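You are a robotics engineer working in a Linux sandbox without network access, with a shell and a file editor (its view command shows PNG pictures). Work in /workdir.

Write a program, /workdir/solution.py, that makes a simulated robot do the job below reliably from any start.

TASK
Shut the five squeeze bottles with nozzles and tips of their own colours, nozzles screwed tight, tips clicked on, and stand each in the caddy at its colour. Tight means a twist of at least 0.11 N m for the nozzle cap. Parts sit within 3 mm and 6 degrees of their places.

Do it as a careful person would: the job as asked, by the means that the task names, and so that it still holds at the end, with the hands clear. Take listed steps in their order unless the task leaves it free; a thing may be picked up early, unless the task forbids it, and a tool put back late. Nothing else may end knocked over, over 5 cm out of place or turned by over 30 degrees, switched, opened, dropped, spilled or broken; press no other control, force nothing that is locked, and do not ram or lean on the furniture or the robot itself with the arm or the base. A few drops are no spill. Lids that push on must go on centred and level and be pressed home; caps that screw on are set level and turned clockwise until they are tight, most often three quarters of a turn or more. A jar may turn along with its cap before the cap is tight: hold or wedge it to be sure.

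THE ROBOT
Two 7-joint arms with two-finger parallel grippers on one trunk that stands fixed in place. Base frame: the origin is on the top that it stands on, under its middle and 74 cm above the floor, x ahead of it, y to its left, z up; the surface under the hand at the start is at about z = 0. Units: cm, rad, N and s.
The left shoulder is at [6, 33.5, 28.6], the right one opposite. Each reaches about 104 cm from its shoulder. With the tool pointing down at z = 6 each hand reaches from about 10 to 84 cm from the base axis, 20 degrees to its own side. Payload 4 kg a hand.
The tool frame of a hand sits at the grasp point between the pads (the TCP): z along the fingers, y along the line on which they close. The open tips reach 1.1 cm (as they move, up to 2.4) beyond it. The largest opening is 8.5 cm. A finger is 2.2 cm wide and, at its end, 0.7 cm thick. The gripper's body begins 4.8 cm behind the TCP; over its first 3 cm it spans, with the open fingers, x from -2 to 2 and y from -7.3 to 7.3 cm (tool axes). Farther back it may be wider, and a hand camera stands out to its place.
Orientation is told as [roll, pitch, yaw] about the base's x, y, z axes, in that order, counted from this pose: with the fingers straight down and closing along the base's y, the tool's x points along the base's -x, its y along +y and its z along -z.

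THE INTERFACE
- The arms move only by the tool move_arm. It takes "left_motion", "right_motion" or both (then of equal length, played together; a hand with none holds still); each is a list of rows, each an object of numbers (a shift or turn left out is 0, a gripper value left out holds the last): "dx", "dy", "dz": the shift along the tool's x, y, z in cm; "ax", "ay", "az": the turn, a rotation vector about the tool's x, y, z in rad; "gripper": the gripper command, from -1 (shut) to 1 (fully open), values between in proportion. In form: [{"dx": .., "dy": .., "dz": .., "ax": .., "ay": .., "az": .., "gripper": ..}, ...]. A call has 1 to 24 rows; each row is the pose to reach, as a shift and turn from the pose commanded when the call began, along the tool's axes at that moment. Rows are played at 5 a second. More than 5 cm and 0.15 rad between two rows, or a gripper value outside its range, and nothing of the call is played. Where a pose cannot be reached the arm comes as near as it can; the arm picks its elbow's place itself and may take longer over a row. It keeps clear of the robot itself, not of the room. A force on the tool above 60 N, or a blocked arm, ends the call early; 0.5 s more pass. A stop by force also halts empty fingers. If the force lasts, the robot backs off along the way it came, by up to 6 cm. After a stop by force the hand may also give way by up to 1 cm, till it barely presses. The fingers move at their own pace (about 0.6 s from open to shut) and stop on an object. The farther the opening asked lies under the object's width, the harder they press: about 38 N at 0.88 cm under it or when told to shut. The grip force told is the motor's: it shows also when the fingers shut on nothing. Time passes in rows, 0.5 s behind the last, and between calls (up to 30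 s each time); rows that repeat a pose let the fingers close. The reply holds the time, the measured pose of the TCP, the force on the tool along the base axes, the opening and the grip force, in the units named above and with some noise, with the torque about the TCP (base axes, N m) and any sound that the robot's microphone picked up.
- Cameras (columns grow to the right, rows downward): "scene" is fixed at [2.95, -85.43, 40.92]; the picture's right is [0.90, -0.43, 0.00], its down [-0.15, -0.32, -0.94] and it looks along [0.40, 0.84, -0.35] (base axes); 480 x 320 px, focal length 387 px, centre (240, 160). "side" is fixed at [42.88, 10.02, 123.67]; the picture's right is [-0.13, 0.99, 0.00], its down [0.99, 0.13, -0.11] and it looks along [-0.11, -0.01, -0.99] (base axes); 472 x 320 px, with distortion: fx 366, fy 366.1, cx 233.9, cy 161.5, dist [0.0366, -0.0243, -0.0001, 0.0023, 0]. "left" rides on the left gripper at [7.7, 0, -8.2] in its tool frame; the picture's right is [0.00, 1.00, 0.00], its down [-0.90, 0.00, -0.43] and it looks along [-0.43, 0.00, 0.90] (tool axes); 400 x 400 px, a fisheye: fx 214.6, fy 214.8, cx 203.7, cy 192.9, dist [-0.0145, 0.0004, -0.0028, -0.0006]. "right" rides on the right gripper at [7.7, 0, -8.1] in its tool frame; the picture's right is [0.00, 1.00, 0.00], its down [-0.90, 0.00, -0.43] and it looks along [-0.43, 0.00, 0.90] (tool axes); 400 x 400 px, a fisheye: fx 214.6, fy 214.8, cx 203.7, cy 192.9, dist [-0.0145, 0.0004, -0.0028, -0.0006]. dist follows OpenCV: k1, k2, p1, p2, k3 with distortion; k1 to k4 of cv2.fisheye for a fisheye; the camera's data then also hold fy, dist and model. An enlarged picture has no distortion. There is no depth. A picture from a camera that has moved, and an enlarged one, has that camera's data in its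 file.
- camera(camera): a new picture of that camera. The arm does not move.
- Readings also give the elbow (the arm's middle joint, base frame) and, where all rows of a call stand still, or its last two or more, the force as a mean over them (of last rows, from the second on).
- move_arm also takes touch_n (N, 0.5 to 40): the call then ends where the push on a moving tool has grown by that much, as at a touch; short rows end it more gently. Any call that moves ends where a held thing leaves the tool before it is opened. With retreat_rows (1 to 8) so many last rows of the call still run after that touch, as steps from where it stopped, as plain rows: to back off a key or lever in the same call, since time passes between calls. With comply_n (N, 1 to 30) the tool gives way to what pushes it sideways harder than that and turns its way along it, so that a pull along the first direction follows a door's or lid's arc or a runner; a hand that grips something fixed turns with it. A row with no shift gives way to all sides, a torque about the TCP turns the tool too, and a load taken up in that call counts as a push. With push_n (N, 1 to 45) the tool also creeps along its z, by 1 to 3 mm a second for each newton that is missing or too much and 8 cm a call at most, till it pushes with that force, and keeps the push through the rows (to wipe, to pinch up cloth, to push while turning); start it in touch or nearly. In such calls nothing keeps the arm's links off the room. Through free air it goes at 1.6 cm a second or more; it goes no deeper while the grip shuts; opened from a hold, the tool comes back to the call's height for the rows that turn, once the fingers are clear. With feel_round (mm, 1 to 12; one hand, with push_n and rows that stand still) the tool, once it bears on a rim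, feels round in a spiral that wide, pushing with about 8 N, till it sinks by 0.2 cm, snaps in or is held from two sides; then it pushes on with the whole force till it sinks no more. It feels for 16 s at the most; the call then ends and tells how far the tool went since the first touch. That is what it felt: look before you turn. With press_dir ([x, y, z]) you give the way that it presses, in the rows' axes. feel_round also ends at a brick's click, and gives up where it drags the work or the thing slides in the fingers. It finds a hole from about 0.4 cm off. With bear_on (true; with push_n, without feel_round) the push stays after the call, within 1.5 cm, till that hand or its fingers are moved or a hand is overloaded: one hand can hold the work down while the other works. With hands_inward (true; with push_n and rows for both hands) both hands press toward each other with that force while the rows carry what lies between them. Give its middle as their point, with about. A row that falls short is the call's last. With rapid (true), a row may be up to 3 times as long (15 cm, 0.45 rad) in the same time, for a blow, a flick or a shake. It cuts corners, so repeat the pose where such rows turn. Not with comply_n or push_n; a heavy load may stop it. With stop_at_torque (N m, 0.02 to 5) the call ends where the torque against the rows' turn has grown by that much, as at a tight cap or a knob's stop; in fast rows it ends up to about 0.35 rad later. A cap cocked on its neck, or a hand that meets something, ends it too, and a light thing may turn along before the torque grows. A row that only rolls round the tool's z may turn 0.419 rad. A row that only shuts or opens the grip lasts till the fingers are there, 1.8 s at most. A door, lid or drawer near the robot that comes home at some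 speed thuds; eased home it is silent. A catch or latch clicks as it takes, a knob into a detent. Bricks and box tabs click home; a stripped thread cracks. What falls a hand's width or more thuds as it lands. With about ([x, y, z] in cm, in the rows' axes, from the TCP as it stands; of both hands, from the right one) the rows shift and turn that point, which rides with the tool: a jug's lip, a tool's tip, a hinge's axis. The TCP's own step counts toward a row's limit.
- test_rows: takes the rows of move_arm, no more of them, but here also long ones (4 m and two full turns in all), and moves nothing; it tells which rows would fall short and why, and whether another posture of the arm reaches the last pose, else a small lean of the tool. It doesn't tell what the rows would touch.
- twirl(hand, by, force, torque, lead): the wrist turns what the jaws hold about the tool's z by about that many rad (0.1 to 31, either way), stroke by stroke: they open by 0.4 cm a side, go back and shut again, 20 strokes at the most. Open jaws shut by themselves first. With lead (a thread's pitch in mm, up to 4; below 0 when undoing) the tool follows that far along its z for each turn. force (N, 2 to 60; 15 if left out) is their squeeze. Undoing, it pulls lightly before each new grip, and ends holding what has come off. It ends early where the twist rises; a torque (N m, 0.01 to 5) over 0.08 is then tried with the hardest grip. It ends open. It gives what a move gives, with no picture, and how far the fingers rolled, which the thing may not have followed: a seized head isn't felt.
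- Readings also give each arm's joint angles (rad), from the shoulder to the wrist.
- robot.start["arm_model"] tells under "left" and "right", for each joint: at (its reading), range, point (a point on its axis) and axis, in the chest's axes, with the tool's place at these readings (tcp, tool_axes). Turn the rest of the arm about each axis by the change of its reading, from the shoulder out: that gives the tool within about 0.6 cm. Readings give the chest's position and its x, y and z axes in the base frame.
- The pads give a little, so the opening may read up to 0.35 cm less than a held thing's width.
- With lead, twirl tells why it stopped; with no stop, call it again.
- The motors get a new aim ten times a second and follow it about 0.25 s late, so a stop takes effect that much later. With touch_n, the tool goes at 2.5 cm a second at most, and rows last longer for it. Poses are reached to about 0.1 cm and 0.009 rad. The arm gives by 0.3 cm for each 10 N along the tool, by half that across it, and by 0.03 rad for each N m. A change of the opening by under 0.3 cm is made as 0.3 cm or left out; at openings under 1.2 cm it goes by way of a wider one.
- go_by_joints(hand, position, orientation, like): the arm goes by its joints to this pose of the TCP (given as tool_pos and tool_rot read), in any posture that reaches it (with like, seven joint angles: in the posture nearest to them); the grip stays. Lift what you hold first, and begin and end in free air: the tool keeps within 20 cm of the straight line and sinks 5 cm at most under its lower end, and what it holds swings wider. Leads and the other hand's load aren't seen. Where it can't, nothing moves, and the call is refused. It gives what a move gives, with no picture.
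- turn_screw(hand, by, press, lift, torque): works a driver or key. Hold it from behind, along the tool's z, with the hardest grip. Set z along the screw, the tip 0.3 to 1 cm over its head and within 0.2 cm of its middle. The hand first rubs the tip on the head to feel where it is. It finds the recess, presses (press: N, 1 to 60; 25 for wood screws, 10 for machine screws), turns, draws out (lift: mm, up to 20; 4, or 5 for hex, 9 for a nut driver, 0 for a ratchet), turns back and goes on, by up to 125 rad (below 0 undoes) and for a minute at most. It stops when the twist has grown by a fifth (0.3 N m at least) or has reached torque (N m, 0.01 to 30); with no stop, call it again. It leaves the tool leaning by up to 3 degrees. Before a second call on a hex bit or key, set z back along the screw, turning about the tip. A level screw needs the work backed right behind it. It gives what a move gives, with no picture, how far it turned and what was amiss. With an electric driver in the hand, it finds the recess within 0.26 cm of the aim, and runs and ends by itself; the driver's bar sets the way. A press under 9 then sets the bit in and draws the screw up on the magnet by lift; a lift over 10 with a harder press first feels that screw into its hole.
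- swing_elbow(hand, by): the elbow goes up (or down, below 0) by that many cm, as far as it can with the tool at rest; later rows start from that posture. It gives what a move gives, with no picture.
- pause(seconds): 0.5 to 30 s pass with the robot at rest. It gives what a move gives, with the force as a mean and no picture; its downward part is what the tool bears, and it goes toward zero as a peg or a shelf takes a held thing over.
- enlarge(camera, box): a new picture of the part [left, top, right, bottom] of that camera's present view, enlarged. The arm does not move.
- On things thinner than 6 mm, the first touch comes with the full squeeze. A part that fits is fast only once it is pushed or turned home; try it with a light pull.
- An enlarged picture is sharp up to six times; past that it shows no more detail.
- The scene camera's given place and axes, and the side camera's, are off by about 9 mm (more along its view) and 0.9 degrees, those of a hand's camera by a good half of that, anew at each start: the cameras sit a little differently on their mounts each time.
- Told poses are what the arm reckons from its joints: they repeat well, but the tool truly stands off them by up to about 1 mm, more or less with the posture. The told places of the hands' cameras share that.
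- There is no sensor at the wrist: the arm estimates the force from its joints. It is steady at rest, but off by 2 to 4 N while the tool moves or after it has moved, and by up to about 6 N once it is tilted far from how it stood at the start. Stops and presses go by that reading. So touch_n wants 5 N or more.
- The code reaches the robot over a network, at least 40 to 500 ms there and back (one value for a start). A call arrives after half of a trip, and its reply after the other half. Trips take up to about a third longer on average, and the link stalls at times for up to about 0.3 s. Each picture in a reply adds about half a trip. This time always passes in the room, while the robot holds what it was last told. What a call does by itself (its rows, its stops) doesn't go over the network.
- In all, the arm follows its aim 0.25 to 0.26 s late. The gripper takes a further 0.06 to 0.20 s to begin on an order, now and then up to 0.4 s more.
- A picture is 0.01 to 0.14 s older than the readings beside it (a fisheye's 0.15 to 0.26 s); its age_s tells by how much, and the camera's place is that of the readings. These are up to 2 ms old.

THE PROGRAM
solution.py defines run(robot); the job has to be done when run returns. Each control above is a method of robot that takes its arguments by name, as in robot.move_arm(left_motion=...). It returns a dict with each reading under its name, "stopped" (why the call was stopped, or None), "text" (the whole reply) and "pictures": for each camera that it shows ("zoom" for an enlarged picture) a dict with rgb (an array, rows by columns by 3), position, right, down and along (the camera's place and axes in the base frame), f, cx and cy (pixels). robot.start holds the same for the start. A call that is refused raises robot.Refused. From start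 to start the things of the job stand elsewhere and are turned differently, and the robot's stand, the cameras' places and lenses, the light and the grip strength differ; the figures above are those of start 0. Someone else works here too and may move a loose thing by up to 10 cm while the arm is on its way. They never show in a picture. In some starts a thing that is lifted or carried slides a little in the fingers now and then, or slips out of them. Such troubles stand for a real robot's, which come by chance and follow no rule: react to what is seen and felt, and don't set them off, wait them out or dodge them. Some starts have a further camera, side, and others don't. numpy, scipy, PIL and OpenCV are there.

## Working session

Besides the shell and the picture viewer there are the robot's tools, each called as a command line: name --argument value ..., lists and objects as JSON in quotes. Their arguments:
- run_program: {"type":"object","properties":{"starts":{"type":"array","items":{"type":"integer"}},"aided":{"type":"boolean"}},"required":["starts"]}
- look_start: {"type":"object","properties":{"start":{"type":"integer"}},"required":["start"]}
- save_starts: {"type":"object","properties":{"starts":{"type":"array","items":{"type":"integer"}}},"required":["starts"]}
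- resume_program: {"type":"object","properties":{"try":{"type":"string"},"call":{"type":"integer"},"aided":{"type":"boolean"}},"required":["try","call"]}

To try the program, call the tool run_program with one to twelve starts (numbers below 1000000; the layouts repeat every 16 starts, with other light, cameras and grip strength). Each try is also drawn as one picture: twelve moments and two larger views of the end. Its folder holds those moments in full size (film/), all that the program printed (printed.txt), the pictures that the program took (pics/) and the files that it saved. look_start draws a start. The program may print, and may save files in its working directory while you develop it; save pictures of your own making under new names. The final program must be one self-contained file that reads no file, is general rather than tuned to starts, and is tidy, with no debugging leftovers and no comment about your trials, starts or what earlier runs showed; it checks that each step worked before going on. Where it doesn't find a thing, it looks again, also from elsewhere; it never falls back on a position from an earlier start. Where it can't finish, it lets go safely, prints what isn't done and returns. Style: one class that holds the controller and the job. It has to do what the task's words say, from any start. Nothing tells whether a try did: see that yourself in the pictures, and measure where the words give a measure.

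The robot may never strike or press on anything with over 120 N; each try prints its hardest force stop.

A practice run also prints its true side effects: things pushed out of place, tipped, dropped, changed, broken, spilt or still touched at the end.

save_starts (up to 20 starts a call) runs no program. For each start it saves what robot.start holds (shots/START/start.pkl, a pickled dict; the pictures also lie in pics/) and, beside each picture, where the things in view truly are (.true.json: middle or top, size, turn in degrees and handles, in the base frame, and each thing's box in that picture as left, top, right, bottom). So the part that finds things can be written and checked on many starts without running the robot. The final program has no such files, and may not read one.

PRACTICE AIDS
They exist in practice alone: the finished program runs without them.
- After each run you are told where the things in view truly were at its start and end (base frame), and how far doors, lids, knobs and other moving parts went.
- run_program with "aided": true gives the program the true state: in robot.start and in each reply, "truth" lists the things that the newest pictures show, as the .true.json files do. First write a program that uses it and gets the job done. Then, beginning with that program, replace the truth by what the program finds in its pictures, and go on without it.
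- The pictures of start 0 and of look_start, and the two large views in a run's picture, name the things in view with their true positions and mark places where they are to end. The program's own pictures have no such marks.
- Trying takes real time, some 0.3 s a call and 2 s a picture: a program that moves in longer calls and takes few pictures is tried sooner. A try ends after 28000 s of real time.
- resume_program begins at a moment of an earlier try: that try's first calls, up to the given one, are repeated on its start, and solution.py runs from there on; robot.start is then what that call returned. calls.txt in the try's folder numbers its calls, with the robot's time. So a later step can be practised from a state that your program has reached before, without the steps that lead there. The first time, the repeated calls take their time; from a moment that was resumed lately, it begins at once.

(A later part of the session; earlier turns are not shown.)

```bash
cd /workdir; cat src/20_arm.py
```

```text
class Setback(Exception):
    """A step did not work; place tells where the table needs another look, if anywhere."""

    def __init__(self, message, place=None):
        super().__init__(message)
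        self.place = place


class NoWay(Setback):
    """An arm finds no way to a pose."""


class OutOfReach(Setback):
    """A thing cannot be found or grasped as things stand."""


class BottleJob:
    """The controller of the two arms and the job that they do."""

    def __init__(self, robot):
        self.robot = robot
        self.reading = robot.start
        chest = np.array(robot.start['chest position'])
        arms = robot.start['arm_model']
        self.shoulder = {h: chest + [*arms[h]['point'][0][:2], arms[h]['point'][1][2]] for h in HANDS}
        self.stand = np.max([pillar(chest, 6.6, 60)] + [pillar(self.shoulder[h], 4.6, 34) for h in HANDS], 0)
        self.joint_range = {h: np.array(arms[h]['range']) for h in HANDS}
        self.fisheye = {h: robot.start['pictures'][h] for h in HANDS}
        self.lens_mount = {h: np.linalg.inv(self.tool(h)) @ camera_pose(self.fisheye[h]) for h in HANDS}
        self.lens_error = {h: np.eye(4) for h in HANDS}
        self.held = dict.fromkeys(HANDS)        # each hand's load, in its tool frame
        self.grip_width = {}
        self.at_work = False                    # whether the left hand holds its bottle ready for the right one
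        self.things = {}                        # what lies on the table, by kind and colour
        self.lost = set()
        self.misses = []                        # places where a closer look found nothing
        self.caddy = self.furniture = self.heights = self.swollen = None
        self.failed_grasps = []
        self.blocked = []                       # places where putting a thing down has failed
        self.surveys = 0
        self.random = np.random.default_rng(0)
        self.snapped = self.giving_up = False

    # ------------------------------------------------------------------ readings and plain moves

    def call(self, control, **arguments):
        try:
            reply = getattr(self.robot, control)(**arguments)
        except self.robot.Refused as refusal:
            raise NoWay(f'{control} was refused: {refusal}') from None
        if 'left_tool_pos' in reply:
            self.reading = reply
        self.snapped |= any(sound in str(reply.get('heard')) for sound in ('snap', 'click'))
        for hand in HANDS:
            if self.held[hand] and self.opening(hand) < self.grip_width[hand] - .7:
                thing = self.let_go(hand)
                self.lost.add(key_of(thing))
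                raise Setback(f'the {thing.colour} {thing.kind} slipped out of the {hand} hand')
        return reply

    def tool(self, hand):
        axes = Rotation.from_euler('xyz', self.reading[f'{hand}_tool_rot']).as_matrix() @ FINGERS_DOWN
        return pose_of(self.reading[f'{hand}_tool_pos'], axes)

    def joints(self, hand):
        return np.array(self.reading[f'{hand}_joint angles'])

    def opening(self, hand):
        return self.reading[f'{hand}_gripper_width']

    def error_to(self, hand, pose):
        """The shift and the turn from the tool to a pose, in the tool's axes."""
        delta = np.linalg.inv(self.tool(hand)) @ pose
        return delta[:3, 3], Rotation.from_matrix(delta[:3, :3]).as_rotvec()

    def move(self, hand, pose, step=3., **options):
        """Moves in a straight line and tells why the move was stopped, if it was."""
        shift, twist = self.error_to(hand, pose)
        count = int(min(24, 1 + max(np.linalg.norm(shift) / step, np.linalg.norm(twist) / 0.12)))
        rows = [dict(zip(('dx', 'dy', 'dz', 'ax', 'ay', 'az'), (np.r_[shift, twist] * k / count).tolist()))
                for k in range(1, count + 1)]
        return self.call('move_arm', **{f'{hand}_motion': rows}, **options)['stopped']

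    def go(self, hand, pose, tolerance=None):
        """Moves through free air; with a tolerance, corrects until the reading is that near."""
        for _ in range(4):
            stopped = self.move(hand, pose)
            if stopped:
                raise Setback(f'the {hand} hand was stopped: {stopped}', self.tool(hand)[:3, 3])
            shift, twist = map(np.linalg.norm, self.error_to(hand, pose))
            if shift < (tolerance or 0.5) and twist < 0.03:
                return
        if shift > 0.5 or twist > 0.05:
            raise Setback(f'the {hand} hand falls short')

    def feel(self, hand, pose, step=.3):
        """Moves gently until the pose or a touch, and tells how far from the pose it ends."""
        self.move(hand, pose, step, touch_n=8)
        return np.linalg.norm(self.error_to(hand, pose)[0])

    def grip(self, hand, width):
        command = float(np.clip(2 * width / FULL_OPENING - 1, -1, 1))
        self.call('move_arm', **{f'{hand}_motion': [{'gripper': command}] * 2})
        return self.opening(hand)

    def load(self, hand):
        """What the hand holds, in the base frame."""
        return moved(self.held[hand], self.tool(hand))

    def take_hold(self, hand, thing):
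        self.held[hand] = moved(thing, np.linalg.inv(self.tool(hand)))
        self.grip_width[hand] = self.opening(hand)

    def let_go(self, hand):
        """Counts the hand's load among the things on the table again."""
        thing = self.things[key_of(self.held[hand])] = self.load(hand)
        self.held[hand] = None
        self.at_work &= hand != 'left'
        return thing

    # ------------------------------------------------------------------ kinematics and ways

    def inverse(self, hand, poses):
        """Joint angles (poses, postures, 7) for all elbow swings and both shoulder branches."""
        axes = poses[:, None, :3, :3]
        line = poses[:, None, :3, 3] - WRIST_TO_TCP * axes[..., 2] - self.shoulder[hand]
        length = np.linalg.norm(line, axis=-1, keepdims=True)
        along = line / length
        cosine = np.clip((UPPER_ARM ** 2 + length ** 2 - FOREARM ** 2) / (2 * UPPER_ARM * length), -1, 1)
        lean = UP + [0, .3 * SIDE[hand], 0]
        high = unit(lean - (along @ lean)[..., None] * along)
        out = np.cos(SWINGS)[:, None] * high + np.sin(SWINGS)[:, None] * np.cross(along, high)
        sine = np.sqrt(1 - cosine ** 2)
        upper, across = cosine * along + sine * out, sine * along - cosine * out
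        bend = np.arccos(np.clip(np.sum(unit(line - UPPER_ARM * upper) * upper, -1), -1, 1))
        frame = np.stack([across, np.cross(upper, across), upper], -1)
        wrist = np.swapaxes(frame @ turns(1, bend), -1, -2) @ axes @ np.diag([-1., -1., 1.])

        def zyz(m, sign):
            return [np.arctan2(sign * m[..., 1, 2], sign * m[..., 0, 2]),
                    sign * np.arccos(np.clip(m[..., 2, 2], -1, 1)),
                    np.arctan2(sign * m[..., 2, 1], -sign * m[..., 2, 0])]

        return np.stack(zyz(frame, BRANCHES) + [bend] + zyz(wrist, 1), -1) * JOINT_SIGNS[hand]

    def forward(self, hand, joints):
        """The tool's pose, and points along the middle of the arm's links, for joint angles (..., 7)."""
        a = np.moveaxis(joints * JOINT_SIGNS[hand], -1, 0)
        upper = turns(2, a[0]) @ turns(1, a[1]) @ turns(2, a[2])
        fore = upper @ turns(1, a[3])
        axes = fore @ turns(2, a[4]) @ turns(1, a[5]) @ turns(2, a[6]) @ np.diag([-1., -1., 1.])
        elbow = self.shoulder[hand] + UPPER_ARM * upper[..., 2]
        wrist = elbow + FOREARM * fore[..., 2]
        pose = np.zeros(joints.shape[:-1] + (4, 4))
        pose[..., :3, :3], pose[..., :3, 3], pose[..., 3, 3] = axes, wrist + WRIST_TO_TCP * axes[..., 2], 1
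        links = [start[..., None, :] + np.array(steps)[:, None] * frame[..., None, :, 2] for start, frame, steps in (
            (elbow, upper, range(-20, 0, 5)), (elbow, fore, range(0, 31, 5)), (wrist, axes, range(0, 17, 4)))]
        return pose, np.concatenate(links, -2)

    def headroom(self, points, margin, stand_margin=None):
        """How far sets of points (..., n, 3) stay above everything, past a margin to all sides; the robot's stand has its own."""
        margins = margin, margin + .4 if stand_margin is None else stand_margin
        if margins not in self.swollen:
            self.swollen[margins] = np.maximum(swollen(self.heights, margins[0]), swollen(self.stand, margins[1]))
        return (points[..., 2] - self.swollen[margins][cells(points)]).min(-1)

    def hand_room(self, poses, opening):
        """The headroom of the hand at these poses."""
        pads, body = hand_points(opening)
        return np.minimum(self.headroom(carried(poses, pads), PAD_MARGIN), self.headroom(carried(poses, body), BODY_MARGIN))

    def postures(self, hand, poses):
        """Joint angles at the first pose from which straight moves reach the others; best first, with costs."""
        joints = self.inverse(hand, np.array(poses))
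        low, high = self.joint_range[hand].T
        margin = np.minimum(joints - low, high - joints).min((0, 2))
        smooth = np.abs(np.diff(joints, axis=0)).max((0, 2), initial=0) < 1.5
        free = (self.headroom(self.forward(hand, joints)[1], LINK_MARGIN) > 0).all(0)
        straightest = joints[..., [3, 5]].min((0, 2))
        wrist = backed(poses[0], WRIST_TO_TCP)[:3, 3]
        round_mast = max(0, min(18 - wrist[0], 18 - SIDE[hand] * wrist[1]))
        cost = (.8 * SWINGS ** 2 + .25 * np.abs(joints[0] - self.joints(hand)).max(-1) + .2 * round_mast
                + 4 * np.maximum(0, .35 - margin) + 3 * np.maximum(0, .6 - straightest))
        order = [k for k in np.argsort(cost) if margin[k] > .08 and smooth[k] and free[k] and straightest[k] > .25]
        return joints[0, order], cost[order]

    def outside(self, hand, joints):
        """Points on the hand and on what it holds, and along the links, at these joint angles."""
        pose, links = self.forward(hand, joints)
        points = list(hand_points(self.opening(hand))) + ([surface(self.held[hand], 1.)] if self.held[hand] else [])
        return carried(pose, np.concatenate(points)), links

    def arm_gap(self, hand, path, other=None):
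        """The least distance, up to 9, between this arm along a path of joint angles and the other arm."""
        radii = (0, LINK_RADIUS)
        others = zip(self.outside(OTHER[hand], self.joints(OTHER[hand]) if other is None else other), radii)
        return min(9, *(cKDTree(theirs).query(mine.reshape(-1, 3), distance_upper_bound=9 + a + b)[0].min() - a - b
                        for (theirs, a), (mine, b) in itertools.product(others, zip(self.outside(hand, path), radii))))

    def raised(self, hand, joints, gap):
        """Joint angles step by step straight up from these, as far as the arm goes and keeps the gap to the other one."""
        low, high = self.joint_range[hand].T
        pose, found = self.forward(hand, joints)[0], [joints]
        for options in self.inverse(hand, np.array([shifted(pose, UP * rise) for rise in range(5, 31, 5)])):
            nearest = options[np.argmin(np.abs(options - found[-1]).sum(1))]
            if (np.abs(nearest - found[-1]).max() > .8 or np.minimum(nearest - low, high - nearest).min() < .03
                    or self.arm_gap(hand, nearest) < gap):
                break
            found.append(nearest)
        return found

    def way(self, hand, goal, gap):
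        """Corners in joint space that lead to the goal, clear of the room and by the gap of the other arm.

        The first corner lies straight over the tool, and the last one over the goal.  Gives None if no way is found.
        """
        held, (low, high) = self.held[hand], self.joint_range[hand].T
        loose = held and held.mounted and held.mounted[-1] in (LOOSE_NOZZLE, LOOSE_TIP) and stands(self.load(hand))

        def clear(a, b, margin):
            path = between([a, b])
            points, links = self.outside(hand, path)
            return (self.headroom(points, margin, .1).min() > 0 and self.headroom(links, LINK_RADIUS + margin, LINK_RADIUS + .3).min() > 0
                    and not (loose and (self.forward(hand, path)[0][:, 2, :3] @ held.axis).min() < .8)
                    and (gap == -np.inf or self.arm_gap(hand, path) > gap))

        for margin in (3., 1.2):
            ahead, behind = ([[joints] for joints in self.raised(hand, end, gap) if clear(joints, joints, margin)]
                             for end in (self.joints(hand), goal))
            for i, k in sorted(np.ndindex(len(ahead), len(behind)), key=lambda pair: sum(pair) + .1 * max(pair)):
                if clear(ahead[i][0], behind[k][0], margin):
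                    return ahead[i] + behind[k]
            for scatter in np.linspace(.2, 1, 300 if ahead and behind else 0):
                first, last = (tree[self.random.integers(len(tree))] for tree in (ahead, behind))
                via = first[-1] + self.random.random() * (last[0] - first[-1]) + self.random.normal(0, scatter, 7)
                via = np.clip(via, np.maximum(low + .1, [-4, -4, -4, .4, -4, .3, -4]), high - .1)
                reached, leads_on = clear(first[-1], via, margin), clear(via, last[0], margin)
                if reached and leads_on:
                    return first + [via] + last
                if reached:
                    ahead.append(first + [via])
                if leads_on:
                    behind.append([via] + last)
        return None

    def go_by_joints(self, hand, joints, splits=4):
        """Goes along a straight leg in joint space; in halves where it is long or refused."""
        start, pose = self.joints(hand), self.forward(hand, joints)[0]
        with warnings.catch_warnings():
            warnings.simplefilter('ignore')
            angles = Rotation.from_matrix(pose[:3, :3] @ FINGERS_DOWN).as_euler('xyz')
        if np.abs(joints - start)[:6].max() < 1.3 or splits < 3:
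            try:
                stopped = self.call('go_by_joints', hand=hand, position=pose[:3, 3].tolist(),
                                    orientation=angles.tolist(), like=joints.tolist())['stopped']
            except NoWay:
                if not splits:
                    raise
            else:
                if stopped:
                    raise Setback(f'the {hand} arm was stopped: {stopped}', self.tool(hand)[:3, 3])
                return
        for corner in ((start + joints) / 2, joints):
            self.go_by_joints(hand, corner, splits - 1)

    def follow_way(self, hand, goal):
        """Takes the arm to just over the goal, past the other arm; tells whether that worked."""
        start_gap, goal_gap = (self.arm_gap(hand, joints) for joints in (self.joints(hand), goal))
        way = goal_gap > 1 and self.way(hand, goal, min(3, start_gap - .3, goal_gap - .3))
        if not way:
            return False
        if np.abs(way[0] - self.joints(hand)).max() > .01:
            self.go(hand, self.forward(hand, way[0])[0])
        try:
            for corner in way[1:]:
                self.go_by_joints(hand, corner)
        except NoWay:
            return False
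        return True

    def travel(self, hand, poses, together=False):
        """Takes the arm to the first pose, in a posture that also reaches the others.

        The other arm makes way where it has to, unless both are to work together.
        """
        options = self.inverse(hand, np.array(poses))
        for goal in self.postures(hand, poses)[0][:4]:
            shift, twist = self.error_to(hand, poses[0])
            near = np.hypot(*shift[:2]) < 2.5 and np.linalg.norm(twist) < .3 and np.abs(goal - self.joints(hand)).max() < .8
            if not together:
                work = options[:, np.argmin(np.abs(options[0] - goal).sum(1))]
                way = [] if near else self.way(hand, goal, -np.inf)
                if way is None:
                    continue
                path = np.r_[between([self.joints(hand), *way, goal]), work]
                if self.arm_gap(hand, path) < 5 and not self.make_way(OTHER[hand], path) and self.arm_gap(hand, work) < 3:
                    continue
            if near or self.follow_way(hand, goal):
                return self.go(hand, poses[0])
        raise NoWay(f'the {hand} arm finds no way')

    def make_way(self, hand, path=None):
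        """Parks the arm on its own side, clear of a path that the other arm is to take; tells whether that worked.

        The hand turns only about the vertical.
        """
        tool, options = self.tool(hand), []
        for x, y, z, spin in itertools.product((22, 34, 44), (32, 48, 64), (32, 44), np.arange(8) * np.pi / 4):
            place = pose_of([x, y * SIDE[hand], z], turn(spin * UP) @ tool[:3, :3])
            joints, costs = self.postures(hand, [place])
            if len(joints) and self.hand_room(place, FULL_OPENING) > 8:
                options.append((costs[0] + np.linalg.norm(place[:3, 3] - tool[:3, 3]) / 40, joints[0], place))
        options.sort(key=lambda option: option[0])
        clear = (option for gap in (7, 4) for option in options if path is None or self.arm_gap(OTHER[hand], path, option[1]) > gap)
        for _, joints, place in itertools.islice(clear, 4):
            if self.follow_way(hand, joints):
                self.go(hand, place)
                return True
        return False

    # ------------------------------------------------------------------ pictures

    def enlarge(self, hand, box):
        shot = self.call('enlarge', camera=hand, box=[int(round(v)) for v in box])['pictures']['zoom']
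        return Record(hand=hand, rgb=shot['rgb'], f=shot['f'], centre=np.array([shot['cx'], shot['cy']]),
                      told=camera_pose(shot), hands=[(self.tool(h), self.opening(h)) for h in HANDS])

    def wide_view(self, hand):
        """Four enlarged quarters of the middle of the camera's view, joined into one picture."""
        self.call('pause', seconds=.5)
        cx, cy = self.fisheye[hand]['cx'], self.fisheye[hand]['cy']
        size, f = 840, 500.
        joined = np.zeros((size, size, 3), np.uint8)
        for sx, sy in itertools.product((-1, 1), (-1, 1)):
            tile = self.enlarge(hand, [*np.minimum([cx - sx, cy - sy], [cx + sx * 134, cy + sy * 134]),
                                       *np.maximum([cx - sx, cy - sy], [cx + sx * 134, cy + sy * 134])])
            scale = f / tile.f
            warp = np.c_[scale * np.eye(2), size / 2 - scale * tile.centre]
            part = np.s_[(sy > 0) * size // 2:(1 + (sy > 0)) * size // 2, (sx > 0) * size // 2:(1 + (sx > 0)) * size // 2]
            joined[part] = cv2.warpAffine(tile.rgb, warp, (size, size))[part]
        return Record(hand=hand, rgb=joined, f=f, centre=np.full(2, size / 2), told=tile.told)

    def close_view(self, hand, point, radius):
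        """An enlarged picture of the ball of that radius round the point."""
        self.call('pause', seconds=.5)
        x, y, z = self.tool(hand)[:3, :3].T @ (point - self.tool(hand)[:3, 3]) - LENS
        seen = np.array([y, -x * np.cos(LENS_SLANT) - z * np.sin(LENS_SLANT), z * np.cos(LENS_SLANT) - x * np.sin(LENS_SLANT)])
        camera = self.fisheye[hand]
        off = np.hypot(*seen[:2]) + 1e-9
        middle = [camera['cx'], camera['cy']] + camera['f'] * np.arctan2(off, seen[2]) * seen[:2] / off
        half = np.clip(camera['f'] * radius / np.linalg.norm(seen), 30, 120)
        middle = np.clip(middle, half, np.array(camera['rgb'].shape[1::-1]) - half)
        return self.enlarge(hand, [*(middle - half), *(middle + half)])
```

```bash
cd /workdir; cat src/35_stock.py src/40_hand.py
```

```text
    # ------------------------------------------------------------------ taking stock

    def redraw(self, without=None):
        """Draws the height map anew from all that is known."""
        self.heights, self.swollen = self.furniture.astype(np.float32), {}
        if self.caddy:
            self.heights[self.on_caddy(map_points())] = CADDY_SIZE[2]
        for key, thing in self.things.items():
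            if key != without and key not in self.lost:
                points = surface(thing, .18)
                np.maximum.at(self.heights, cells(points), points[:, 2])

    def on_caddy(self, points):
        inside = (points[..., :2] - self.caddy.pose[:2, 3]) @ self.caddy.pose[:2, :2]
        return (np.abs(inside) < CADDY_SIZE[:2] / 2).all(-1)

    def look_from(self, hand, pose):
        """A list of the wide view from that pose, empty if the arm cannot get there."""
        if self.hand_room(pose, FULL_OPENING) < 2 or not len(self.postures(hand, [pose])[0]):
            return []
        try:
            self.travel(hand, [pose])
        except NoWay:
            return []
        return [self.wide_view(hand)]

    def survey(self):
        """Wide views of the whole table by the free hands, from somewhat different places each time."""
        shift = np.sin(np.array([2., 4., 5.]) * self.surveys) * [4, 6, 25]
        self.surveys += 1
        views = []
        for hand in ('right', 'left'):
            if not self.held[hand]:
                self.grip(hand, FULL_OPENING)
                for *place, slant in SURVEY:
                    x, y, azimuth = (place + shift) * [1, SIDE[hand], SIDE[hand]]
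                    views += self.look_from(hand, viewpoint(np.array([x, y, 0]), np.radians(azimuth), np.radians(slant), 42 + abs(slant) / 4.5))
        return views

    def look_around(self, point, slant=20, distance=42):
        """Wide views of a place from three sides, by the nearer hand; by a free one if there is any."""
        free = [hand for hand in HANDS if not self.held[hand]]
        hand = min(free, key=lambda h: np.linalg.norm(point - self.shoulder[h]), default='right')
        if free:
            self.grip(hand, FULL_OPENING)
        views, sides = [], []
        while len(views) < 3:
            options = []
            for azimuth in np.arange(12) * np.pi / 6:
                pose = viewpoint(point, azimuth, np.radians(slant), distance)
                costs = self.postures(hand, [pose])[1]
                if len(costs) and all(heading(azimuth) @ heading(side) < .6 for side in sides):
                    options.append((costs[0], azimuth, pose))
            if not options:
                break
            _, azimuth, pose = min(options, key=lambda option: option[0])
            sides.append(azimuth)
            views += self.look_from(hand, pose)
        return views

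    def first_look(self):
        """Calibrates the cameras and finds the furniture and the things of the job."""
        self.furniture = np.interp(map_points()[..., 0], [50, 60, 70, 71], [14, 28, 28, 150])
        self.redraw()
        views = []
        for attempts_left in (2, 1, 0):
            views += self.survey()
            try:
                leaflet, leaflet_foot = self.find_leaflet(views, self.calibrate(views))
                self.caddy = self.find_caddy(views)
                break
            except Setback:
                if not attempts_left:
                    raise
        self.things = {(kind, colour): thing_of(kind, colour, WORK_FOOT, UP) for kind in SHAPES for colour in COLOURS}
        self.lost = set(self.things)
        self.furniture = np.max([leaflet, self.find_wall(views, leaflet_foot + LEAFLET_SIZE[1]), self.find_boards(views)], 0)
        self.update(views)

    def support(self, thing):
        """The height of the surface that the thing rests on: by the map, and by its own height where that is in doubt."""
        points = surface(thing, .3)
        contact = points[points[:, 2] < lowest(thing) + .25].mean(0)
        under = self.furniture[cells(contact + (1.3 if thing.kind == 'bottle' else .9) * CIRCLE[::6])]
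        levels = {BOARD_HEIGHT if 0 < height < 2.5 else 0 for height in under}
        if self.on_caddy(contact):
            levels = [CADDY_FLOOR, CADDY_SIZE[2]] + ([] if stands(thing) else list(levels))
        return min(levels, key=lambda level: abs(level - lowest(thing)))

    def settled(self, thing, views, support):
        """The thing brought to rest on its support, along the line on which the views see it."""
        level = levelled(thing)
        sight = np.sum([unit(self.camera(view)[:3, 3] - middle(thing)) for view in views], 0)
        level.base += sight / sight[2] * (support - lowest(level))
        return level

    def shown(self, thing, views):
        """The largest share of the thing at which one of the views shows its colour."""
        points = surface(thing, RADIUS[thing.kind] / 2)
        return max((self.coverage(view, thing.colour, points) for view in views), default=0)

    def find(self, like, views):
        """The likeliest place of a thing in these views, and how well it fits there."""
        larger = [self.things[key] for key in [(kind, like.colour) for kind in SHAPES if RADIUS[kind] > RADIUS[like.kind]]
                  if key in self.things and key not in self.lost]
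        larger += [self.load(hand) for hand in HANDS if self.held[hand]]
        low, high = PICTURE_AREA[like.kind]
        best = None, 0.
        for point, area, seen_in in self.spots(views, like.colour):
            if not low < area < high or (like.kind != 'bottle' and point[2] > 6.5):
                continue
            for thing, share in self.locate(like, point, views):
                level = levelled(thing)
                support = self.support(level)
                gap = abs(lowest(level) - support) / (2 if like.kind == 'bottle' else 1)
                if gap > .9 or any(np.linalg.norm(surface(other, .5) - middle(thing), axis=1).min() < .5 for other in larger):
                    continue
                score = (share + .25 * (like.kind == 'bottle') - .5 * gap ** 2 - max(0, .6 - self.shown(thing, views))
                         - .1 * (0 < level.axis[2] < 1)
                         - .15 * sum(key == key_of(like) and np.linalg.norm(at - middle(thing)) < 1.5 for key, at in self.misses))
                if score > best[1]:
                    best = self.settled(thing, seen_in, support), score
        return best

    def update(self, views):
        """Looks in the views for all that is lost, or is not seen where it should be."""
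        for kind, colour in itertools.product(SHAPES, COLOURS):
            key = kind, colour
            if key in self.things and (key in self.lost or self.shown(self.things[key], views) < .35):
                thing, score = self.find(self.things[key], views)
                if score > (.35 if key in self.lost else .6):
                    self.things[key] = thing
                    if key in self.lost and thing.mounted and thing.mounted[-1] in (LOOSE_NOZZLE, LOOSE_TIP):
                        if self.shown(taken_apart(thing)[-1], views) < .75 * self.shown(taken_apart(thing)[0], views):
                            self.part_fell_off(thing, thing.base)
                    self.lost.discard(key)
        self.redraw()

    def part_fell_off(self, bottle, where):
        kind, _ = bottle.mounted.pop()
        self.things[kind, bottle.colour] = thing_of(kind, bottle.colour, where, UP)
        self.lost.add((kind, bottle.colour))

    def search(self, key):
        """Finds a thing again: round the place where it last was, then all over the table."""
        self.lost.add(key)
        self.update(self.look_around(middle(self.things[key]) * [1, 1, 0]))
        if key in self.lost:
            self.update(self.survey())
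        if key in self.lost:
            raise OutOfReach(f'the {key[1]} {key[0]} was not found')

    def take_stock(self, place):
        """Looks afresh at a place and at the caddy, since things may have been moved."""
        centre = self.caddy.pose[:3, 3] + CADDY_SIZE[2] * UP
        views = self.look_around(centre, 25, 44)
        if np.linalg.norm((place - centre)[:2]) > 12:
            views += self.look_around(place * [1, 1, 0])
        labels = [max((self.coverage(view, colour, self.label(self.caddy.pose, slot)) for view in views), default=0)
                  for colour, slot in self.caddy.slots.items()]
        try:
            caddy = self.find_caddy(views)
        except Setback:
            caddy = self.caddy if min(labels) > .6 else self.find_caddy(views + self.survey())
        for key, thing in self.things.items():
            if self.on_caddy(thing.base) and self.shown(thing, views) < .8:
                self.things[key] = moved(thing, caddy.pose @ np.linalg.inv(self.caddy.pose))
        self.caddy = caddy
        self.update(views)

    def examine(self, thing, views):
        """The thing as close views show it, or None if it is not about where it should be."""
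        leeway = .3, .3, .003 if abs(thing.axis[2]) == 1 else .06
        (seen,), share = max((self.track([way], views, [leeway]) for way in look_alikes(thing)), key=lambda result: result[1])
        if share < .4 or self.shown(seen, views) < .2:
            return None
        seen = self.settled(self.right_way_round(seen, views), views, self.support(thing))
        near = np.linalg.norm(middle(seen) - middle(thing)) < (1.8 if thing.kind == 'bottle' else 1.)
        return seen if near else None

    def stations(self, radius):
        """Free and flat places on the table, the handiest first."""
        heights = np.maximum(self.heights, self.stand)
        steps = cv2.morphologyEx(heights, cv2.MORPH_GRADIENT, np.ones((3, 3), np.uint8)) > 0
        flat, low = (CELL * cv2.distanceTransform(np.uint8(~mask), cv2.DIST_L2, 5)
                     for mask in (steps | (heights > 1), heights > 6))
        places = np.array([(x, y, 0.) for x in np.arange(15, 47) for y in np.arange(-30, 47)])
        at = cells(places)
        places[:, 2] = heights[at]
        cost = (np.linalg.norm(places - [27, -4, 0], axis=1) / 25 + .3 * np.maximum(0, radius + 2.5 - flat[at])
                + .2 * np.maximum(0, 11 - low[at]) + 100 * (flat[at] < radius)
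                + 2 * sum(np.linalg.norm(places - place, axis=1) < 7 for place in self.blocked))
        chosen = []
        while len(chosen) < 8 and cost.min() < 100:
            chosen.append(places[cost.argmin()])
            cost[np.linalg.norm(places - chosen[-1], axis=1) < 7] = 100
        return chosen

    # ------------------------------------------------------------------ picking up and putting down

    @staticmethod
    def pinch(point, axes, bite, width):
        """The tool pose that has the point between its pads, a bite over their lowest corner."""
        up, reach = axes[2] * [1, 0, 1], finger_reach(width)
        line = np.array([-1.1 * np.sign(up[0]), 0, reach]) + bite * up + np.outer(np.linspace(-4, 4, 161), [up[2], 0, -up[0]])
        on_pad = (np.abs(line[:, 0]) <= 1.1) & (line[:, 2] <= reach)
        return pose_of(point - axes @ line[on_pad].mean(0), axes)

    def from_top(self, thing, azimuth, tilt=0.):
        """The pose and width of a grasp on a standing thing; a bottle with a tight nozzle is taken by that."""
        if thing.kind != 'bottle':
            radius, height, bite = RADIUS[thing.kind], .9, .7
            if thing.axis[2] < 0:
                height = .85 if thing.kind == 'nozzle' else 1.
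                bite = 1. if thing.kind == 'nozzle' else .7
        elif TIGHT_NOZZLE in thing.mounted:
            radius, height, bite = RADIUS['nozzle'], 10.7, .7
        else:
            radius, height, bite = RADIUS['bottle'], 8., .5 if thing.mounted else 1.4
        axes = turn_between(UP, thing.axis * np.sign(thing.axis[2])) @ tool_axes(azimuth, tilt)
        return self.pinch(thing.base + height * thing.axis, axes, bite, 2 * radius), 2 * radius

    def grasps(self, thing):
        """Ways to take the thing, as (pose, width, cost).

        A part in a tight corner can also be taken askew, which serves to move it elsewhere.
        """
        if stands(thing):
            for azimuth, tilt in itertools.product(np.arange(24) * np.pi / 12, (0, -22, 22, -45, 45)):
                yield *self.from_top(thing, azimuth, np.radians(tilt)), abs(tilt) / 25
            return
        radius, support, azimuth = RADIUS[thing.kind], self.support(thing), azimuth_of(thing.axis)
        holds = {'bottle': (HOLD_HEIGHT, 7, 2.5), 'nozzle': (.9, 1.3, .5), 'tip': (1.15, 1.55, .7, 1.95)}[thing.kind]
        slope = np.arcsin(thing.axis[2]) if thing.kind == 'bottle' else 0
        for (rank, hold), side, tilt, shallow in itertools.product(enumerate(holds), (0, 1), range(-45, 46, 15), (0, 1)):
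            point = thing.base + hold * thing.axis
            bite = .3 if shallow else min(point[2] - support - .2, 1.8)
            axes = tool_axes(azimuth + side * np.pi, np.radians(tilt) - (-1) ** side * slope)
            if bite > .25:
                yield self.pinch(point, axes, bite, 2 * radius), 2 * radius, abs(tilt) / 45 + .35 * rank + 1.5 * shallow + .3 * side
        if thing.kind == 'bottle':
            return
        point, skin = thing.base + .9 * thing.axis, surface(thing, .2)
        for skew, tilt, aside in itertools.product(np.arange(16) * np.pi / 8, range(-45, 46, 15), (0, -.6, .6)):
            if abs(np.sin(skew)) > .1:
                pose = self.pinch(point + aside * heading(azimuth + skew), tool_axes(azimuth + skew, np.radians(tilt)),
                                  point[2] - support - .2, 2 * radius)
                x, y, _ = carried(np.linalg.inv(pose), skin).T
                low, high = y[np.abs(x) < 1.4].min(), y[np.abs(x) < 1.4].max()
                yield (shifted(pose, (low + high) / 2 * pose[:3, 1]), high - low,
                       2 + abs(tilt) / 45 + abs(aside) + (high - low - 2 * radius) / 2 + abs(np.sin(2 * skew)))

    def choose_grasp(self, hands, thing, suits, near=None):
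        """The best grasp that is clear, within reach and suits what is to follow; None if there is none.

        Grasps that are turned like the pose near come first.
        """
        def first_cost(grasp):
            pose, _, cost = grasp
            return (cost + 2 * sum(np.abs(pose - tried).max() < .35 for tried in self.failed_grasps)
                    + (0 if near is None else 3 * min(1., np.linalg.norm(pose[:3, :3] - near[:3, :3]))))

        self.redraw(without=key_of(thing))
        best, verdicts = None, {}
        for grasp in sorted(self.grasps(thing), key=first_cost):
            (pose, width, _), cost = grasp, first_cost(grasp)
            if best and cost > best.cost:
                break
            path = np.array([backed(pose, by) for by in (0, 1, 2.5, 5, 8, 12)])
            gaps = list(itertools.takewhile(lambda gap: self.hand_room(path, round(width, 1) + 2 * gap).min() > 0, (0, .3, .5, .75, 1.1)))
            if len(gaps) < 2:
                continue
            poses, held = [backed(pose, 12), backed(pose, 5), pose, shifted(pose, 10 * UP)], moved(thing, np.linalg.inv(pose))
            for hand in hands:
                total = cost + 1.5 * (1.1 - gaps[-1]) + min(self.postures(hand, poses)[1], default=np.inf)
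                manner = hand, *np.round(np.r_[held.axis, held.base], 1)
                if total < (best.cost if best else np.inf):
                    if manner not in verdicts:
                        verdicts[manner] = suits(hand, held)
                    if verdicts[manner]:
                        best = Record(hand=hand, pose=pose, poses=poses, width=width, cost=total,
                                      opening=width + 2 * np.clip(gaps[-1] - .2, .3, .8))
        self.redraw()
        return best

    def approach(self, hands, key, suits):
        """Brings a hand over the thing and looks at it until the grasp is sure; None if no grasp suits."""
        for _ in range(7):
            if key in self.lost:
                self.search(key)
            thing = self.things[key]
            grasp = self.choose_grasp(hands, thing, suits)
            if not grasp:
                return None
            hand, radius = grasp.hand, {'bottle': 10, 'nozzle': 4.5, 'tip': 3.5}[thing.kind]
            centre = middle(thing) + thing.axis * 2 * bool(thing.mounted)
            self.grip(hand, grasp.opening)
            try:
                self.travel(hand, grasp.poses)
            except NoWay:
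                self.failed_grasps.append(grasp.pose)
                continue
            views = [self.close_view(hand, centre, radius)]
            seen = self.examine(thing, views)
            if seen:
                self.go(hand, grasp.poses[1])
                views.append(self.close_view(hand, centre, radius))
                seen = self.examine(thing, views)
            if not seen:
                self.misses.append((key, middle(thing)))
                self.lost.add(key)
                continue
            self.things[key] = seen
            grasp = self.choose_grasp([hand], seen, suits, near=grasp.pose)
            if grasp:
                shift, twist = self.error_to(hand, grasp.poses[1])
                if np.linalg.norm(shift) < 2.5 and np.linalg.norm(twist) < .3:
                    return grasp
            self.go(hand, backed(self.tool(hand), 7))
        raise Setback(f'no sure grasp on the {key[1]} {key[0]} was found')

    def pick(self, hands, key, suits):
        """Picks the thing up and tells with which hand; None if no grasp suits."""
        grasp = self.approach(hands, key, suits)
        if not grasp:
            return None
        hand, thing = grasp.hand, self.things[key]
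        if abs(self.opening(hand) - grasp.opening) > .3:
            self.grip(hand, grasp.opening)
        self.go(hand, backed(grasp.pose, 4), .1)
        if self.feel(hand, grasp.pose) > .25 or not self.close_on(hand, min(grasp.width, 2 * RADIUS[thing.kind]), grasp.width):
            self.failed_grasps.append(grasp.pose)
            raise Setback(f'the {hand} hand did not get the {key[1]} {key[0]}', thing.base)
        self.take_hold(hand, self.things.pop(key))
        self.held[hand] = between_pads(self.held[hand])
        self.redraw()
        self.go(hand, shifted(self.tool(hand), 4 * UP))
        self.check_load(hand)
        return hand

    def close_on(self, hand, *widths):
        """Shuts the fingers and tells whether they stop at that width, or between those widths."""
        return min(widths) - .4 < self.grip(hand, 0) < max(widths) + .2

    def check_load(self, hand):
        """Looks at how the load sits between the fingers now."""
        thing = self.load(hand)
        view = self.close_view(hand, middle(thing), {'bottle': 10, 'nozzle': 4, 'tip': 3}[thing.kind])
        (seen,), share = self.track([thing], [view], [(.1, .15, .03)])
        if share > .4:
            self.take_hold(hand, seen)
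            self.held[hand] = between_pads(self.held[hand])

    @staticmethod
    def placing(held, point, up, spin):
        """The tool pose that has the held thing's base at the point and its axis along up."""
        axes = frame_about(up) @ turn(spin * UP) @ frame_about(held.axis).T
        return pose_of(point - axes @ held.base, axes)

    def puttings(self, hand, held, upright, stations):
        """The ways to put a held thing down, standing or lying, at each station in turn; the easiest first.

        A small part may also be set down aslant, to tip over flat.
        """
        width = self.grip_width[hand] if self.held[hand] else 2 * RADIUS[held.kind]
        flat = unit(held.axis * held.axis[2] - UP + [1e-6, 0, 0])
        ups = [held.axis] if upright else [flat] + [unit(flat - UP)] * int(held.kind != 'bottle' and flat[2] > -.8)
        rests = [Record(axis=up, base=middle(held) + up * ((surface(held, .3) - middle(held)) @ up).min()) for up in ups]
        for place in stations:
            plans = []
            for (rank, rest), spin in itertools.product(enumerate(rests), np.arange(16) * np.pi / 8):
                pose = self.placing(rest, place, UP, spin)
                drop = max(0, place[2] + .2 - carried(pose, hand_points(width)[0])[:, 2].min())
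                poses = [shifted(pose, (drop + 6) * UP), shifted(pose, drop * UP), backed(shifted(pose, drop * UP), 9)]
                if drop < 1.5 and self.hand_room(np.array(poses + [backed(poses[1], 4)]), width + 1.8).min() > 0:
                    plans += [Record(poses=poses, cost=cost + rank, place=place, drop=drop, result=self.at_rest(moved(held, pose)))
                              for cost in self.postures(hand, poses)[1][:1]]
            yield from sorted(plans, key=lambda plan: plan.cost)[:6]

    def stations_for(self, thing, upright):
        return self.stations({'bottle': 3 if upright else 7, 'nozzle': 3.5, 'tip': 2.5}[thing.kind])

    def put_down(self, hand, upright=None, handy=bool):
        """Puts the hand's load on a free place, if possible so that it is handy there.

        Unless told, a bottle that is held from above is to stand, and all else is to lie.
        """
        held = self.held[hand]
        stays_up = held.kind == 'bottle' and held.axis[2] < -.6
        for upright in (stays_up, not stays_up) if upright is None else (upright,):
            plans = list(self.puttings(hand, held, upright, self.stations_for(held, upright)))
            if plans:
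                break
        else:
            raise Setback('there is no place to put it down')
        plans.sort(key=lambda plan: plan.cost > 3)
        plan = next((plan for plan in plans if handy(plan.result)), plans[self.random.integers(len(plans))])
        self.blocked.append(plan.place)
        self.travel(hand, plan.poses)
        self.check_load(hand)
        plan = min(self.puttings(hand, self.held[hand], upright, [plan.place]), default=plan,
                   key=lambda other: np.linalg.norm(other.poses[0] - plan.poses[0]))
        self.travel(hand, plan.poses)
        depth = .15 if plan.drop else 1.2
        if (self.feel(hand, shifted(plan.poses[1], .8 * UP), .5) > .5
                or self.feel(hand, shifted(plan.poses[1], -depth * UP), .12) > depth + .7):
            self.go(hand, plan.poses[0])
            raise Setback('the place was not free', plan.place)
        self.blocked.pop()
        self.release(hand, 9)

    def at_rest(self, thing):
        """The thing as it comes to stand or lie when it is let go just over its support."""
        rested = pointed(thing, UP * np.sign(thing.axis[2]) if stands(thing) else heading(azimuth_of(thing.axis)))
        return moved(rested, pose_of((self.support(thing) - lowest(rested)) * UP))

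    def release(self, hand, retreat):
        thing = self.let_go(hand)
        self.things[key_of(thing)] = self.at_rest(thing)
        self.redraw()
        self.grip(hand, self.opening(hand) + 1.5)
        self.go(hand, backed(self.tool(hand), retreat))

    def rearrange(self, hands, key, suits):
        """Moves a thing to a free place where these hands find a grasp that suits; a standing bottle stays standing if it can."""
        thing = self.things[key]
        for upright in (True, False) if thing.kind == 'bottle' and stands(thing) else (False,):
            stations = self.stations_for(thing, upright)
            hand = self.pick([hand for hand in HANDS if not self.held[hand]], key,
                             lambda hand, held: any(self.puttings(hand, between_pads(held), upright, stations)))
            if hand:
                return self.put_down(hand, upright, lambda result: self.choose_grasp(hands, result, suits))
        raise OutOfReach(f'the {key[1]} {key[0]} cannot be grasped')

    def fetch(self, hands, key, suits):
        """Picks the thing up and tells with which hand; where no grasp suits, only rearranges it."""
        return self.pick(hands, key, suits) or self.rearrange(hands, key, suits)
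```

```bash
cd /workdir; cat src/90_debug.py; cat lg.sh; cat dry.py; ls runs | tail -20
```

```text
# ---- development only
import pickle, time, traceback, os
np.set_printoptions(precision=2, suppress=True, linewidth=220)
LOG = open('log.txt', 'w', buffering=1)
def log(*a): print(*a, file=LOG)
MAX_SETBACKS = 12
STATE = Record(quiet=False, setbacks=0, calls=0, truth={}, views=0, depth=0)
def show(t):
    return f'{t.kind[0]}:{t.colour} {t.base} {t.axis} {[h for _, h in t.mounted] or ""}' if t else 'None'
def truth_error(t):
    name = {'bottle': 'squeeze bottle', 'nozzle': 'nozzle cap', 'tip': 'tip cap'}[t.kind]
    c = t.base + t.axis * LENGTH[t.kind] / 2
    tt = [u for u in STATE.truth if u['name'] == name]
    if not tt: return ''
    u = min(tt, key=lambda u: np.linalg.norm(c - u['centre']))
    return f' err {c - u["centre"]} tilt {u["tilt"]}'
def brief(v):
    if isinstance(v, Record) and hasattr(v, 'kind'): return show(v) + truth_error(v)
    if isinstance(v, Record) and hasattr(v, 'rgb'): return f'v{getattr(v, "number", "")}'
    if isinstance(v, Record): return '{' + ' '.join(f'{k}={brief(x)}' for k, x in vars(v).items() if k not in ('poses', 'origins', 'rays', 'pixel', 'from_left')) + '}'
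    if isinstance(v, np.ndarray) and v.shape == (4, 4): return f'<{v[:3, 3]} x{v[:3, 0]} z{v[:3, 2]}>'
    if isinstance(v, np.ndarray) and v.size > 12: return 'array'
    if isinstance(v, (list, tuple)): return '[' + ', '.join(brief(x) for x in v) + ']'
    if isinstance(v, (float, np.floating)): return f'{v:.2f}'
    if callable(v): return ''
    return str(v)
def wrap(name, args=True, result=True):
    f = getattr(BottleJob, name)
    def g(self, *a, **k):
        head = f'{self.reading["clock"]:.0f}s #{STATE.calls} ' + ' ' * STATE.depth + name
        if args: log(head, brief(a)[1:-1][:args if args > 1 else 200])
        STATE.depth += 1
        try: r = f(self, *a, **k)
        finally: STATE.depth -= 1
        if result and r is not None or result == 2: log(head, '->', brief(r))
        return r
    setattr(BottleJob, name, g)
for n in 'first_look survey search rearrange put_down hold_up_lying hold_up_standing mount screw_on set_aside press_tip stand_in_caddy take_stock empty_hands recover finish release'.split(): wrap(n, 60, False)
for n in 'make_way choose_grasp examine fit_to_both feel close_on sight_hole find_caddy'.split(): wrap(n, False, 2)
wrap('travel', 80, False)
_call = BottleJob.call
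def call(self, control, **k):
    STATE.calls += 1
    try: r = _call(self, control, **k)
    except Setback as e:
        log(f'#{STATE.calls} refused' if isinstance(e, NoWay) else f'#{STATE.calls} !! {e}'); raise
    if r.get('truth'): STATE.truth = r['truth']
    if k.get('right_motion') and set(k['right_motion'][0]) == {'az', 'dz'}:
        log(f'#{STATE.calls} turn', self.last_moment, r['left_moment'][2], r['right_moment'][2], '%.2f' % self.twist(), r['right_tool_rot'][2], r['right_tool_pos'], (r['stopped'] or '')[:18])
    self.last_moment = self.reading['left_moment'][2]
    if r.get('heard') or control == 'twirl' or 'push_n' in k or (r.get('stopped') and 'touch_n' not in k):
        log(f'{r["clock"]:.0f}s #{STATE.calls} ** {control}', k.get('push_n', ''), r.get('heard'), r.get('stopped'), r.get('fingers rolled', ''), r['right_tool_pos'], r['right_force'], r['right_moment'])
    return r
BottleJob.call = call
os.makedirs('views', exist_ok=True)
_way = BottleJob.way
def way(self, hand, goal, gap):
    t = time.process_time(); r = _way(self, hand, goal, gap)
    if not r or len(r) > 2: log(f'#{STATE.calls} way {hand} gap {gap:.1f} corners {r and len(r)} cpu {time.process_time() - t:.0f}', self.joints(hand), goal, self.joints(OTHER[hand]))
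    return r
BottleJob.way = way
def keep(name):
    f = getattr(BottleJob, name)
    def g(self, *a):
        v = f(self, *a); STATE.views += 1; v.number = STATE.views
        d = {k: x for k, x in vars(v).items() if k not in ('rgb', 'masks')}
        d['png'] = cv2.imencode('.png', v.rgb)[1]; d['truth'] = STATE.truth; d['lens'] = self.lens_error
        d['held'] = {h: self.held[h] and self.load(h) for h in HANDS}; d['things'] = self.things; d['caddy'] = self.caddy
        pickle.dump(d, open(f'views/{v.number}.pkl', 'wb'))
        return v
    setattr(BottleJob, name, g)
keep('wide_view'); keep('close_view')
_fit = BottleJob.track
def fit(self, things, *a, **k):
    r = _fit(self, things, *a, **k)
    if not STATE.quiet: log(f'      fit v{STATE.views} share {r[1]:.2f}', *[f'{t.kind[0]} moved {middle(t) - middle(o)} {np.degrees(angle_between(t.axis, o.axis)):.1f}deg' for t, o in zip(r[0], things)])
    return r
BottleJob.track = fit
_examine = BottleJob.examine
def examine(self, *a):
    STATE.quiet = True
    try: return _examine(self, *a)
    finally: STATE.quiet = False
BottleJob.examine = examine
_update = BottleJob.update
def update(self, views):
    before = {k: t for k, t in self.things.items() if k not in self.lost}
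    _update(self, views)
    for k, t in self.things.items():
        if k in self.lost: log('    lost', k)
        elif before.get(k) is not t: log('    found', show(t))
BottleJob.update = update
_advance = BottleJob.advance
def advance(self, colour):
    pickle.dump({k: v for k, v in vars(self).items() if k not in ('robot', 'heights', 'swollen', 'reading')}, open(f'views/state{STATE.calls}.pkl', 'wb'))
    try: _advance(self, colour)
    except Setback as e:
        log('!! SETBACK', e); STATE.setbacks += 1
        if STATE.setbacks > MAX_SETBACKS: raise RuntimeError('too many setbacks')
        raise
BottleJob.advance = advance
def run(robot):
    job = BottleJob(robot)
    pickle.dump(robot.start, open('views/start.pkl', 'wb'))
    t = time.process_time()
    try: MAIN(job)
    except Exception as e: log(traceback.format_exc()); print('EXC', repr(e))
    print(f'clock {job.reading["clock"]:.0f} calls {STATE.calls} cpu {time.process_time() - t:.0f}')
MAIN = BottleJob.run
#!/bin/bash
# lg.sh RUN [from-pattern] [max lines]
sed -n "/${2:-finish}/,\$p" runs/$1/log.txt | grep -vE '   travel |make_way|  found' | sed -E 's/ +/ /g; s/\[ /[/g' | cut -c1-${4:-260} | head -${3:-80}
"""Dry run of the job with perception stubbed: python dry.py RUN [seed]"""
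from dev import *
import os, collections
class Dry(BottleJob):
    def close_view(s,*a): return None
    def wide_view(s,*a): return None
    def examine(s,thing,views): return thing
    def check_load(s,hand): pass
    def fit_to_both(s,things,*a): return things
    def sight_hole(s,*a): return True
    def take_stock(s,place): s.look_around(s.caddy.pose[:3,3]+4*UP,25,44)
    def update(s,views): pass
    def look_at_work(s):
        b=s.load('left')
        return s.load('right') if s.held['right'] else b.mounted and taken_apart(b)[1]
    def close_on(s,hand,*w): s.grip(hand,min(w)); return True
    def feel(s,hand,pose,step=.3):
        s.move(hand,pose,3); s.snapped=s.held['left'] is None and s.opening(hand)<.1; return 0
    def screw_on(s):
        s.grasp_top(True,True); s.grip('right',4.6); s.go('right',backed(s.tool('right'),13)); s.held['left'].mounted=[TIGHT_NOZZLE]
    def press_tip(s,colour):
        key='bottle',colour
        f=lambda hand,held: held.axis[2]<-.99
        if not s.approach(HANDS,key,f): return s.rearrange(HANDS,key,f)
        s.things[key].mounted[-1]=CLICKED_TIP
    def rearrange(s,hands,key,suits):
        s.notes.append(f'R:{key[0][0]}-{key[1]}')
        if os.environ.get('V'): print('rearrange',key,s.things[key].base,s.things[key].axis,'at work',s.at_work,flush=True)
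        if s.notes.count(s.notes[-1])==4: pickle.dump({k:v for k,v in vars(s).items() if k not in ('robot','first_look','swollen')},open('stuck.pkl','wb'))
        return super().rearrange(hands,key,suits)
    def make_way(s,*a):
        r=super().make_way(*a); s.count['park' if r else 'NOPARK']+=1; return r
    def way(s,hand,goal,gap):
        t=time.process_time(); r=super().way(hand,goal,gap); s.count['NOWAY' if not r else 'via' if len(r)>2 else 'direct']+=1
        if not r and os.environ.get('V'): print([[(round(s.headroom(s.outside(hand,q)[0],1.2,.1),1),round(s.headroom(s.outside(hand,q)[1],6,5.1),1)) for q in s.raised(hand,e,gap)] for e in (s.joints(hand),goal)],'noway',hand,gap,s.joints(hand),goal,s.tool(hand)[:3,3],s.forward(hand,goal)[0][:3,3],s.tool(OTHER[hand])[:3,3])
        return r
def scatter(j,seed):
    rng=np.random.default_rng(seed); old=j.things; j.things={}; j.lost=set(); j.redraw()
    for kind in SHAPES:
        for colour in COLOURS:
            for _ in range(9999):
                lo,hi=((3,3),(43,70)) if kind=='bottle' else ((10,-60),(60,22))
                p=np.r_[rng.uniform(lo,hi),0]; up=rng.random()<(.65 if kind=='bottle' else .05)
                axis=(UP if kind=='bottle' or rng.random()<.5 else -UP) if up else heading(rng.uniform(0,7))
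                if kind=='nozzle' and not up and rng.random()<.15: axis=unit(axis-.49*UP)
                t=thing_of(kind,colour,p,axis); P=surface(t,.3); H=np.maximum(j.heights,j.stand)
                near=H[cells((P[::3,None]+(1.2 if kind=='bottle' else .7)*CIRCLE[::9]).reshape(-1,3))]; under=H[cells(P)]
                if near.max()<1 and np.ptp(under)==0:
                    t.base[2]+=under[0]-lowest(t); j.things[kind,colour]=t; j.redraw(); break
def dry(run,seed=None):
    j=fresh(run); j.__class__=Dry; j.notes=[]; j.count=collections.Counter(); t=time.process_time()
    if seed is not None: scatter(j,seed)
    for h in HANDS: j.robot.put(h,j.joints(h))
    j.first_look=lambda: None
    import io; out=io.StringIO()
    with contextlib.redirect_stdout(sys.stdout if os.environ.get('V') else out): j.run()
    lines=collections.Counter(out.getvalue().splitlines())
    print(run,seed,'cpu %.0f gap %.1f'%(time.process_time()-t,j.robot.mingap),dict(j.count),' '.join(j.notes[:12]),'|','; '.join(f'{k} x{n}' if n>1 else k for k,n in lines.items())[:500].replace('all five bottles are shut and stand in the caddy','OK'),flush=True)
    return j
RUNS=[r for r in sorted(os.listdir('runs')) if os.path.exists(f'runs/{r}/room.pkl') and glob.glob(f'runs/{r}/views/state*')]
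if __name__=='__main__':
    for a in sys.argv[1:]:
        if a.startswith('s'): dry(RUNS[int(a[1:])%len(RUNS)],int(a[1:]))
        else: dry([r for r in RUNS if r.endswith('start'+a)][0])
025_start5
026_start1
027_start5
028_start10
028_start12
028_start13
028_start5
028_start7
028_start8
029_start0
029_start11
029_start12
029_start2
029_start3
029_start4
029_start6
029_start9
030_start6
031_start2
032_start2
```

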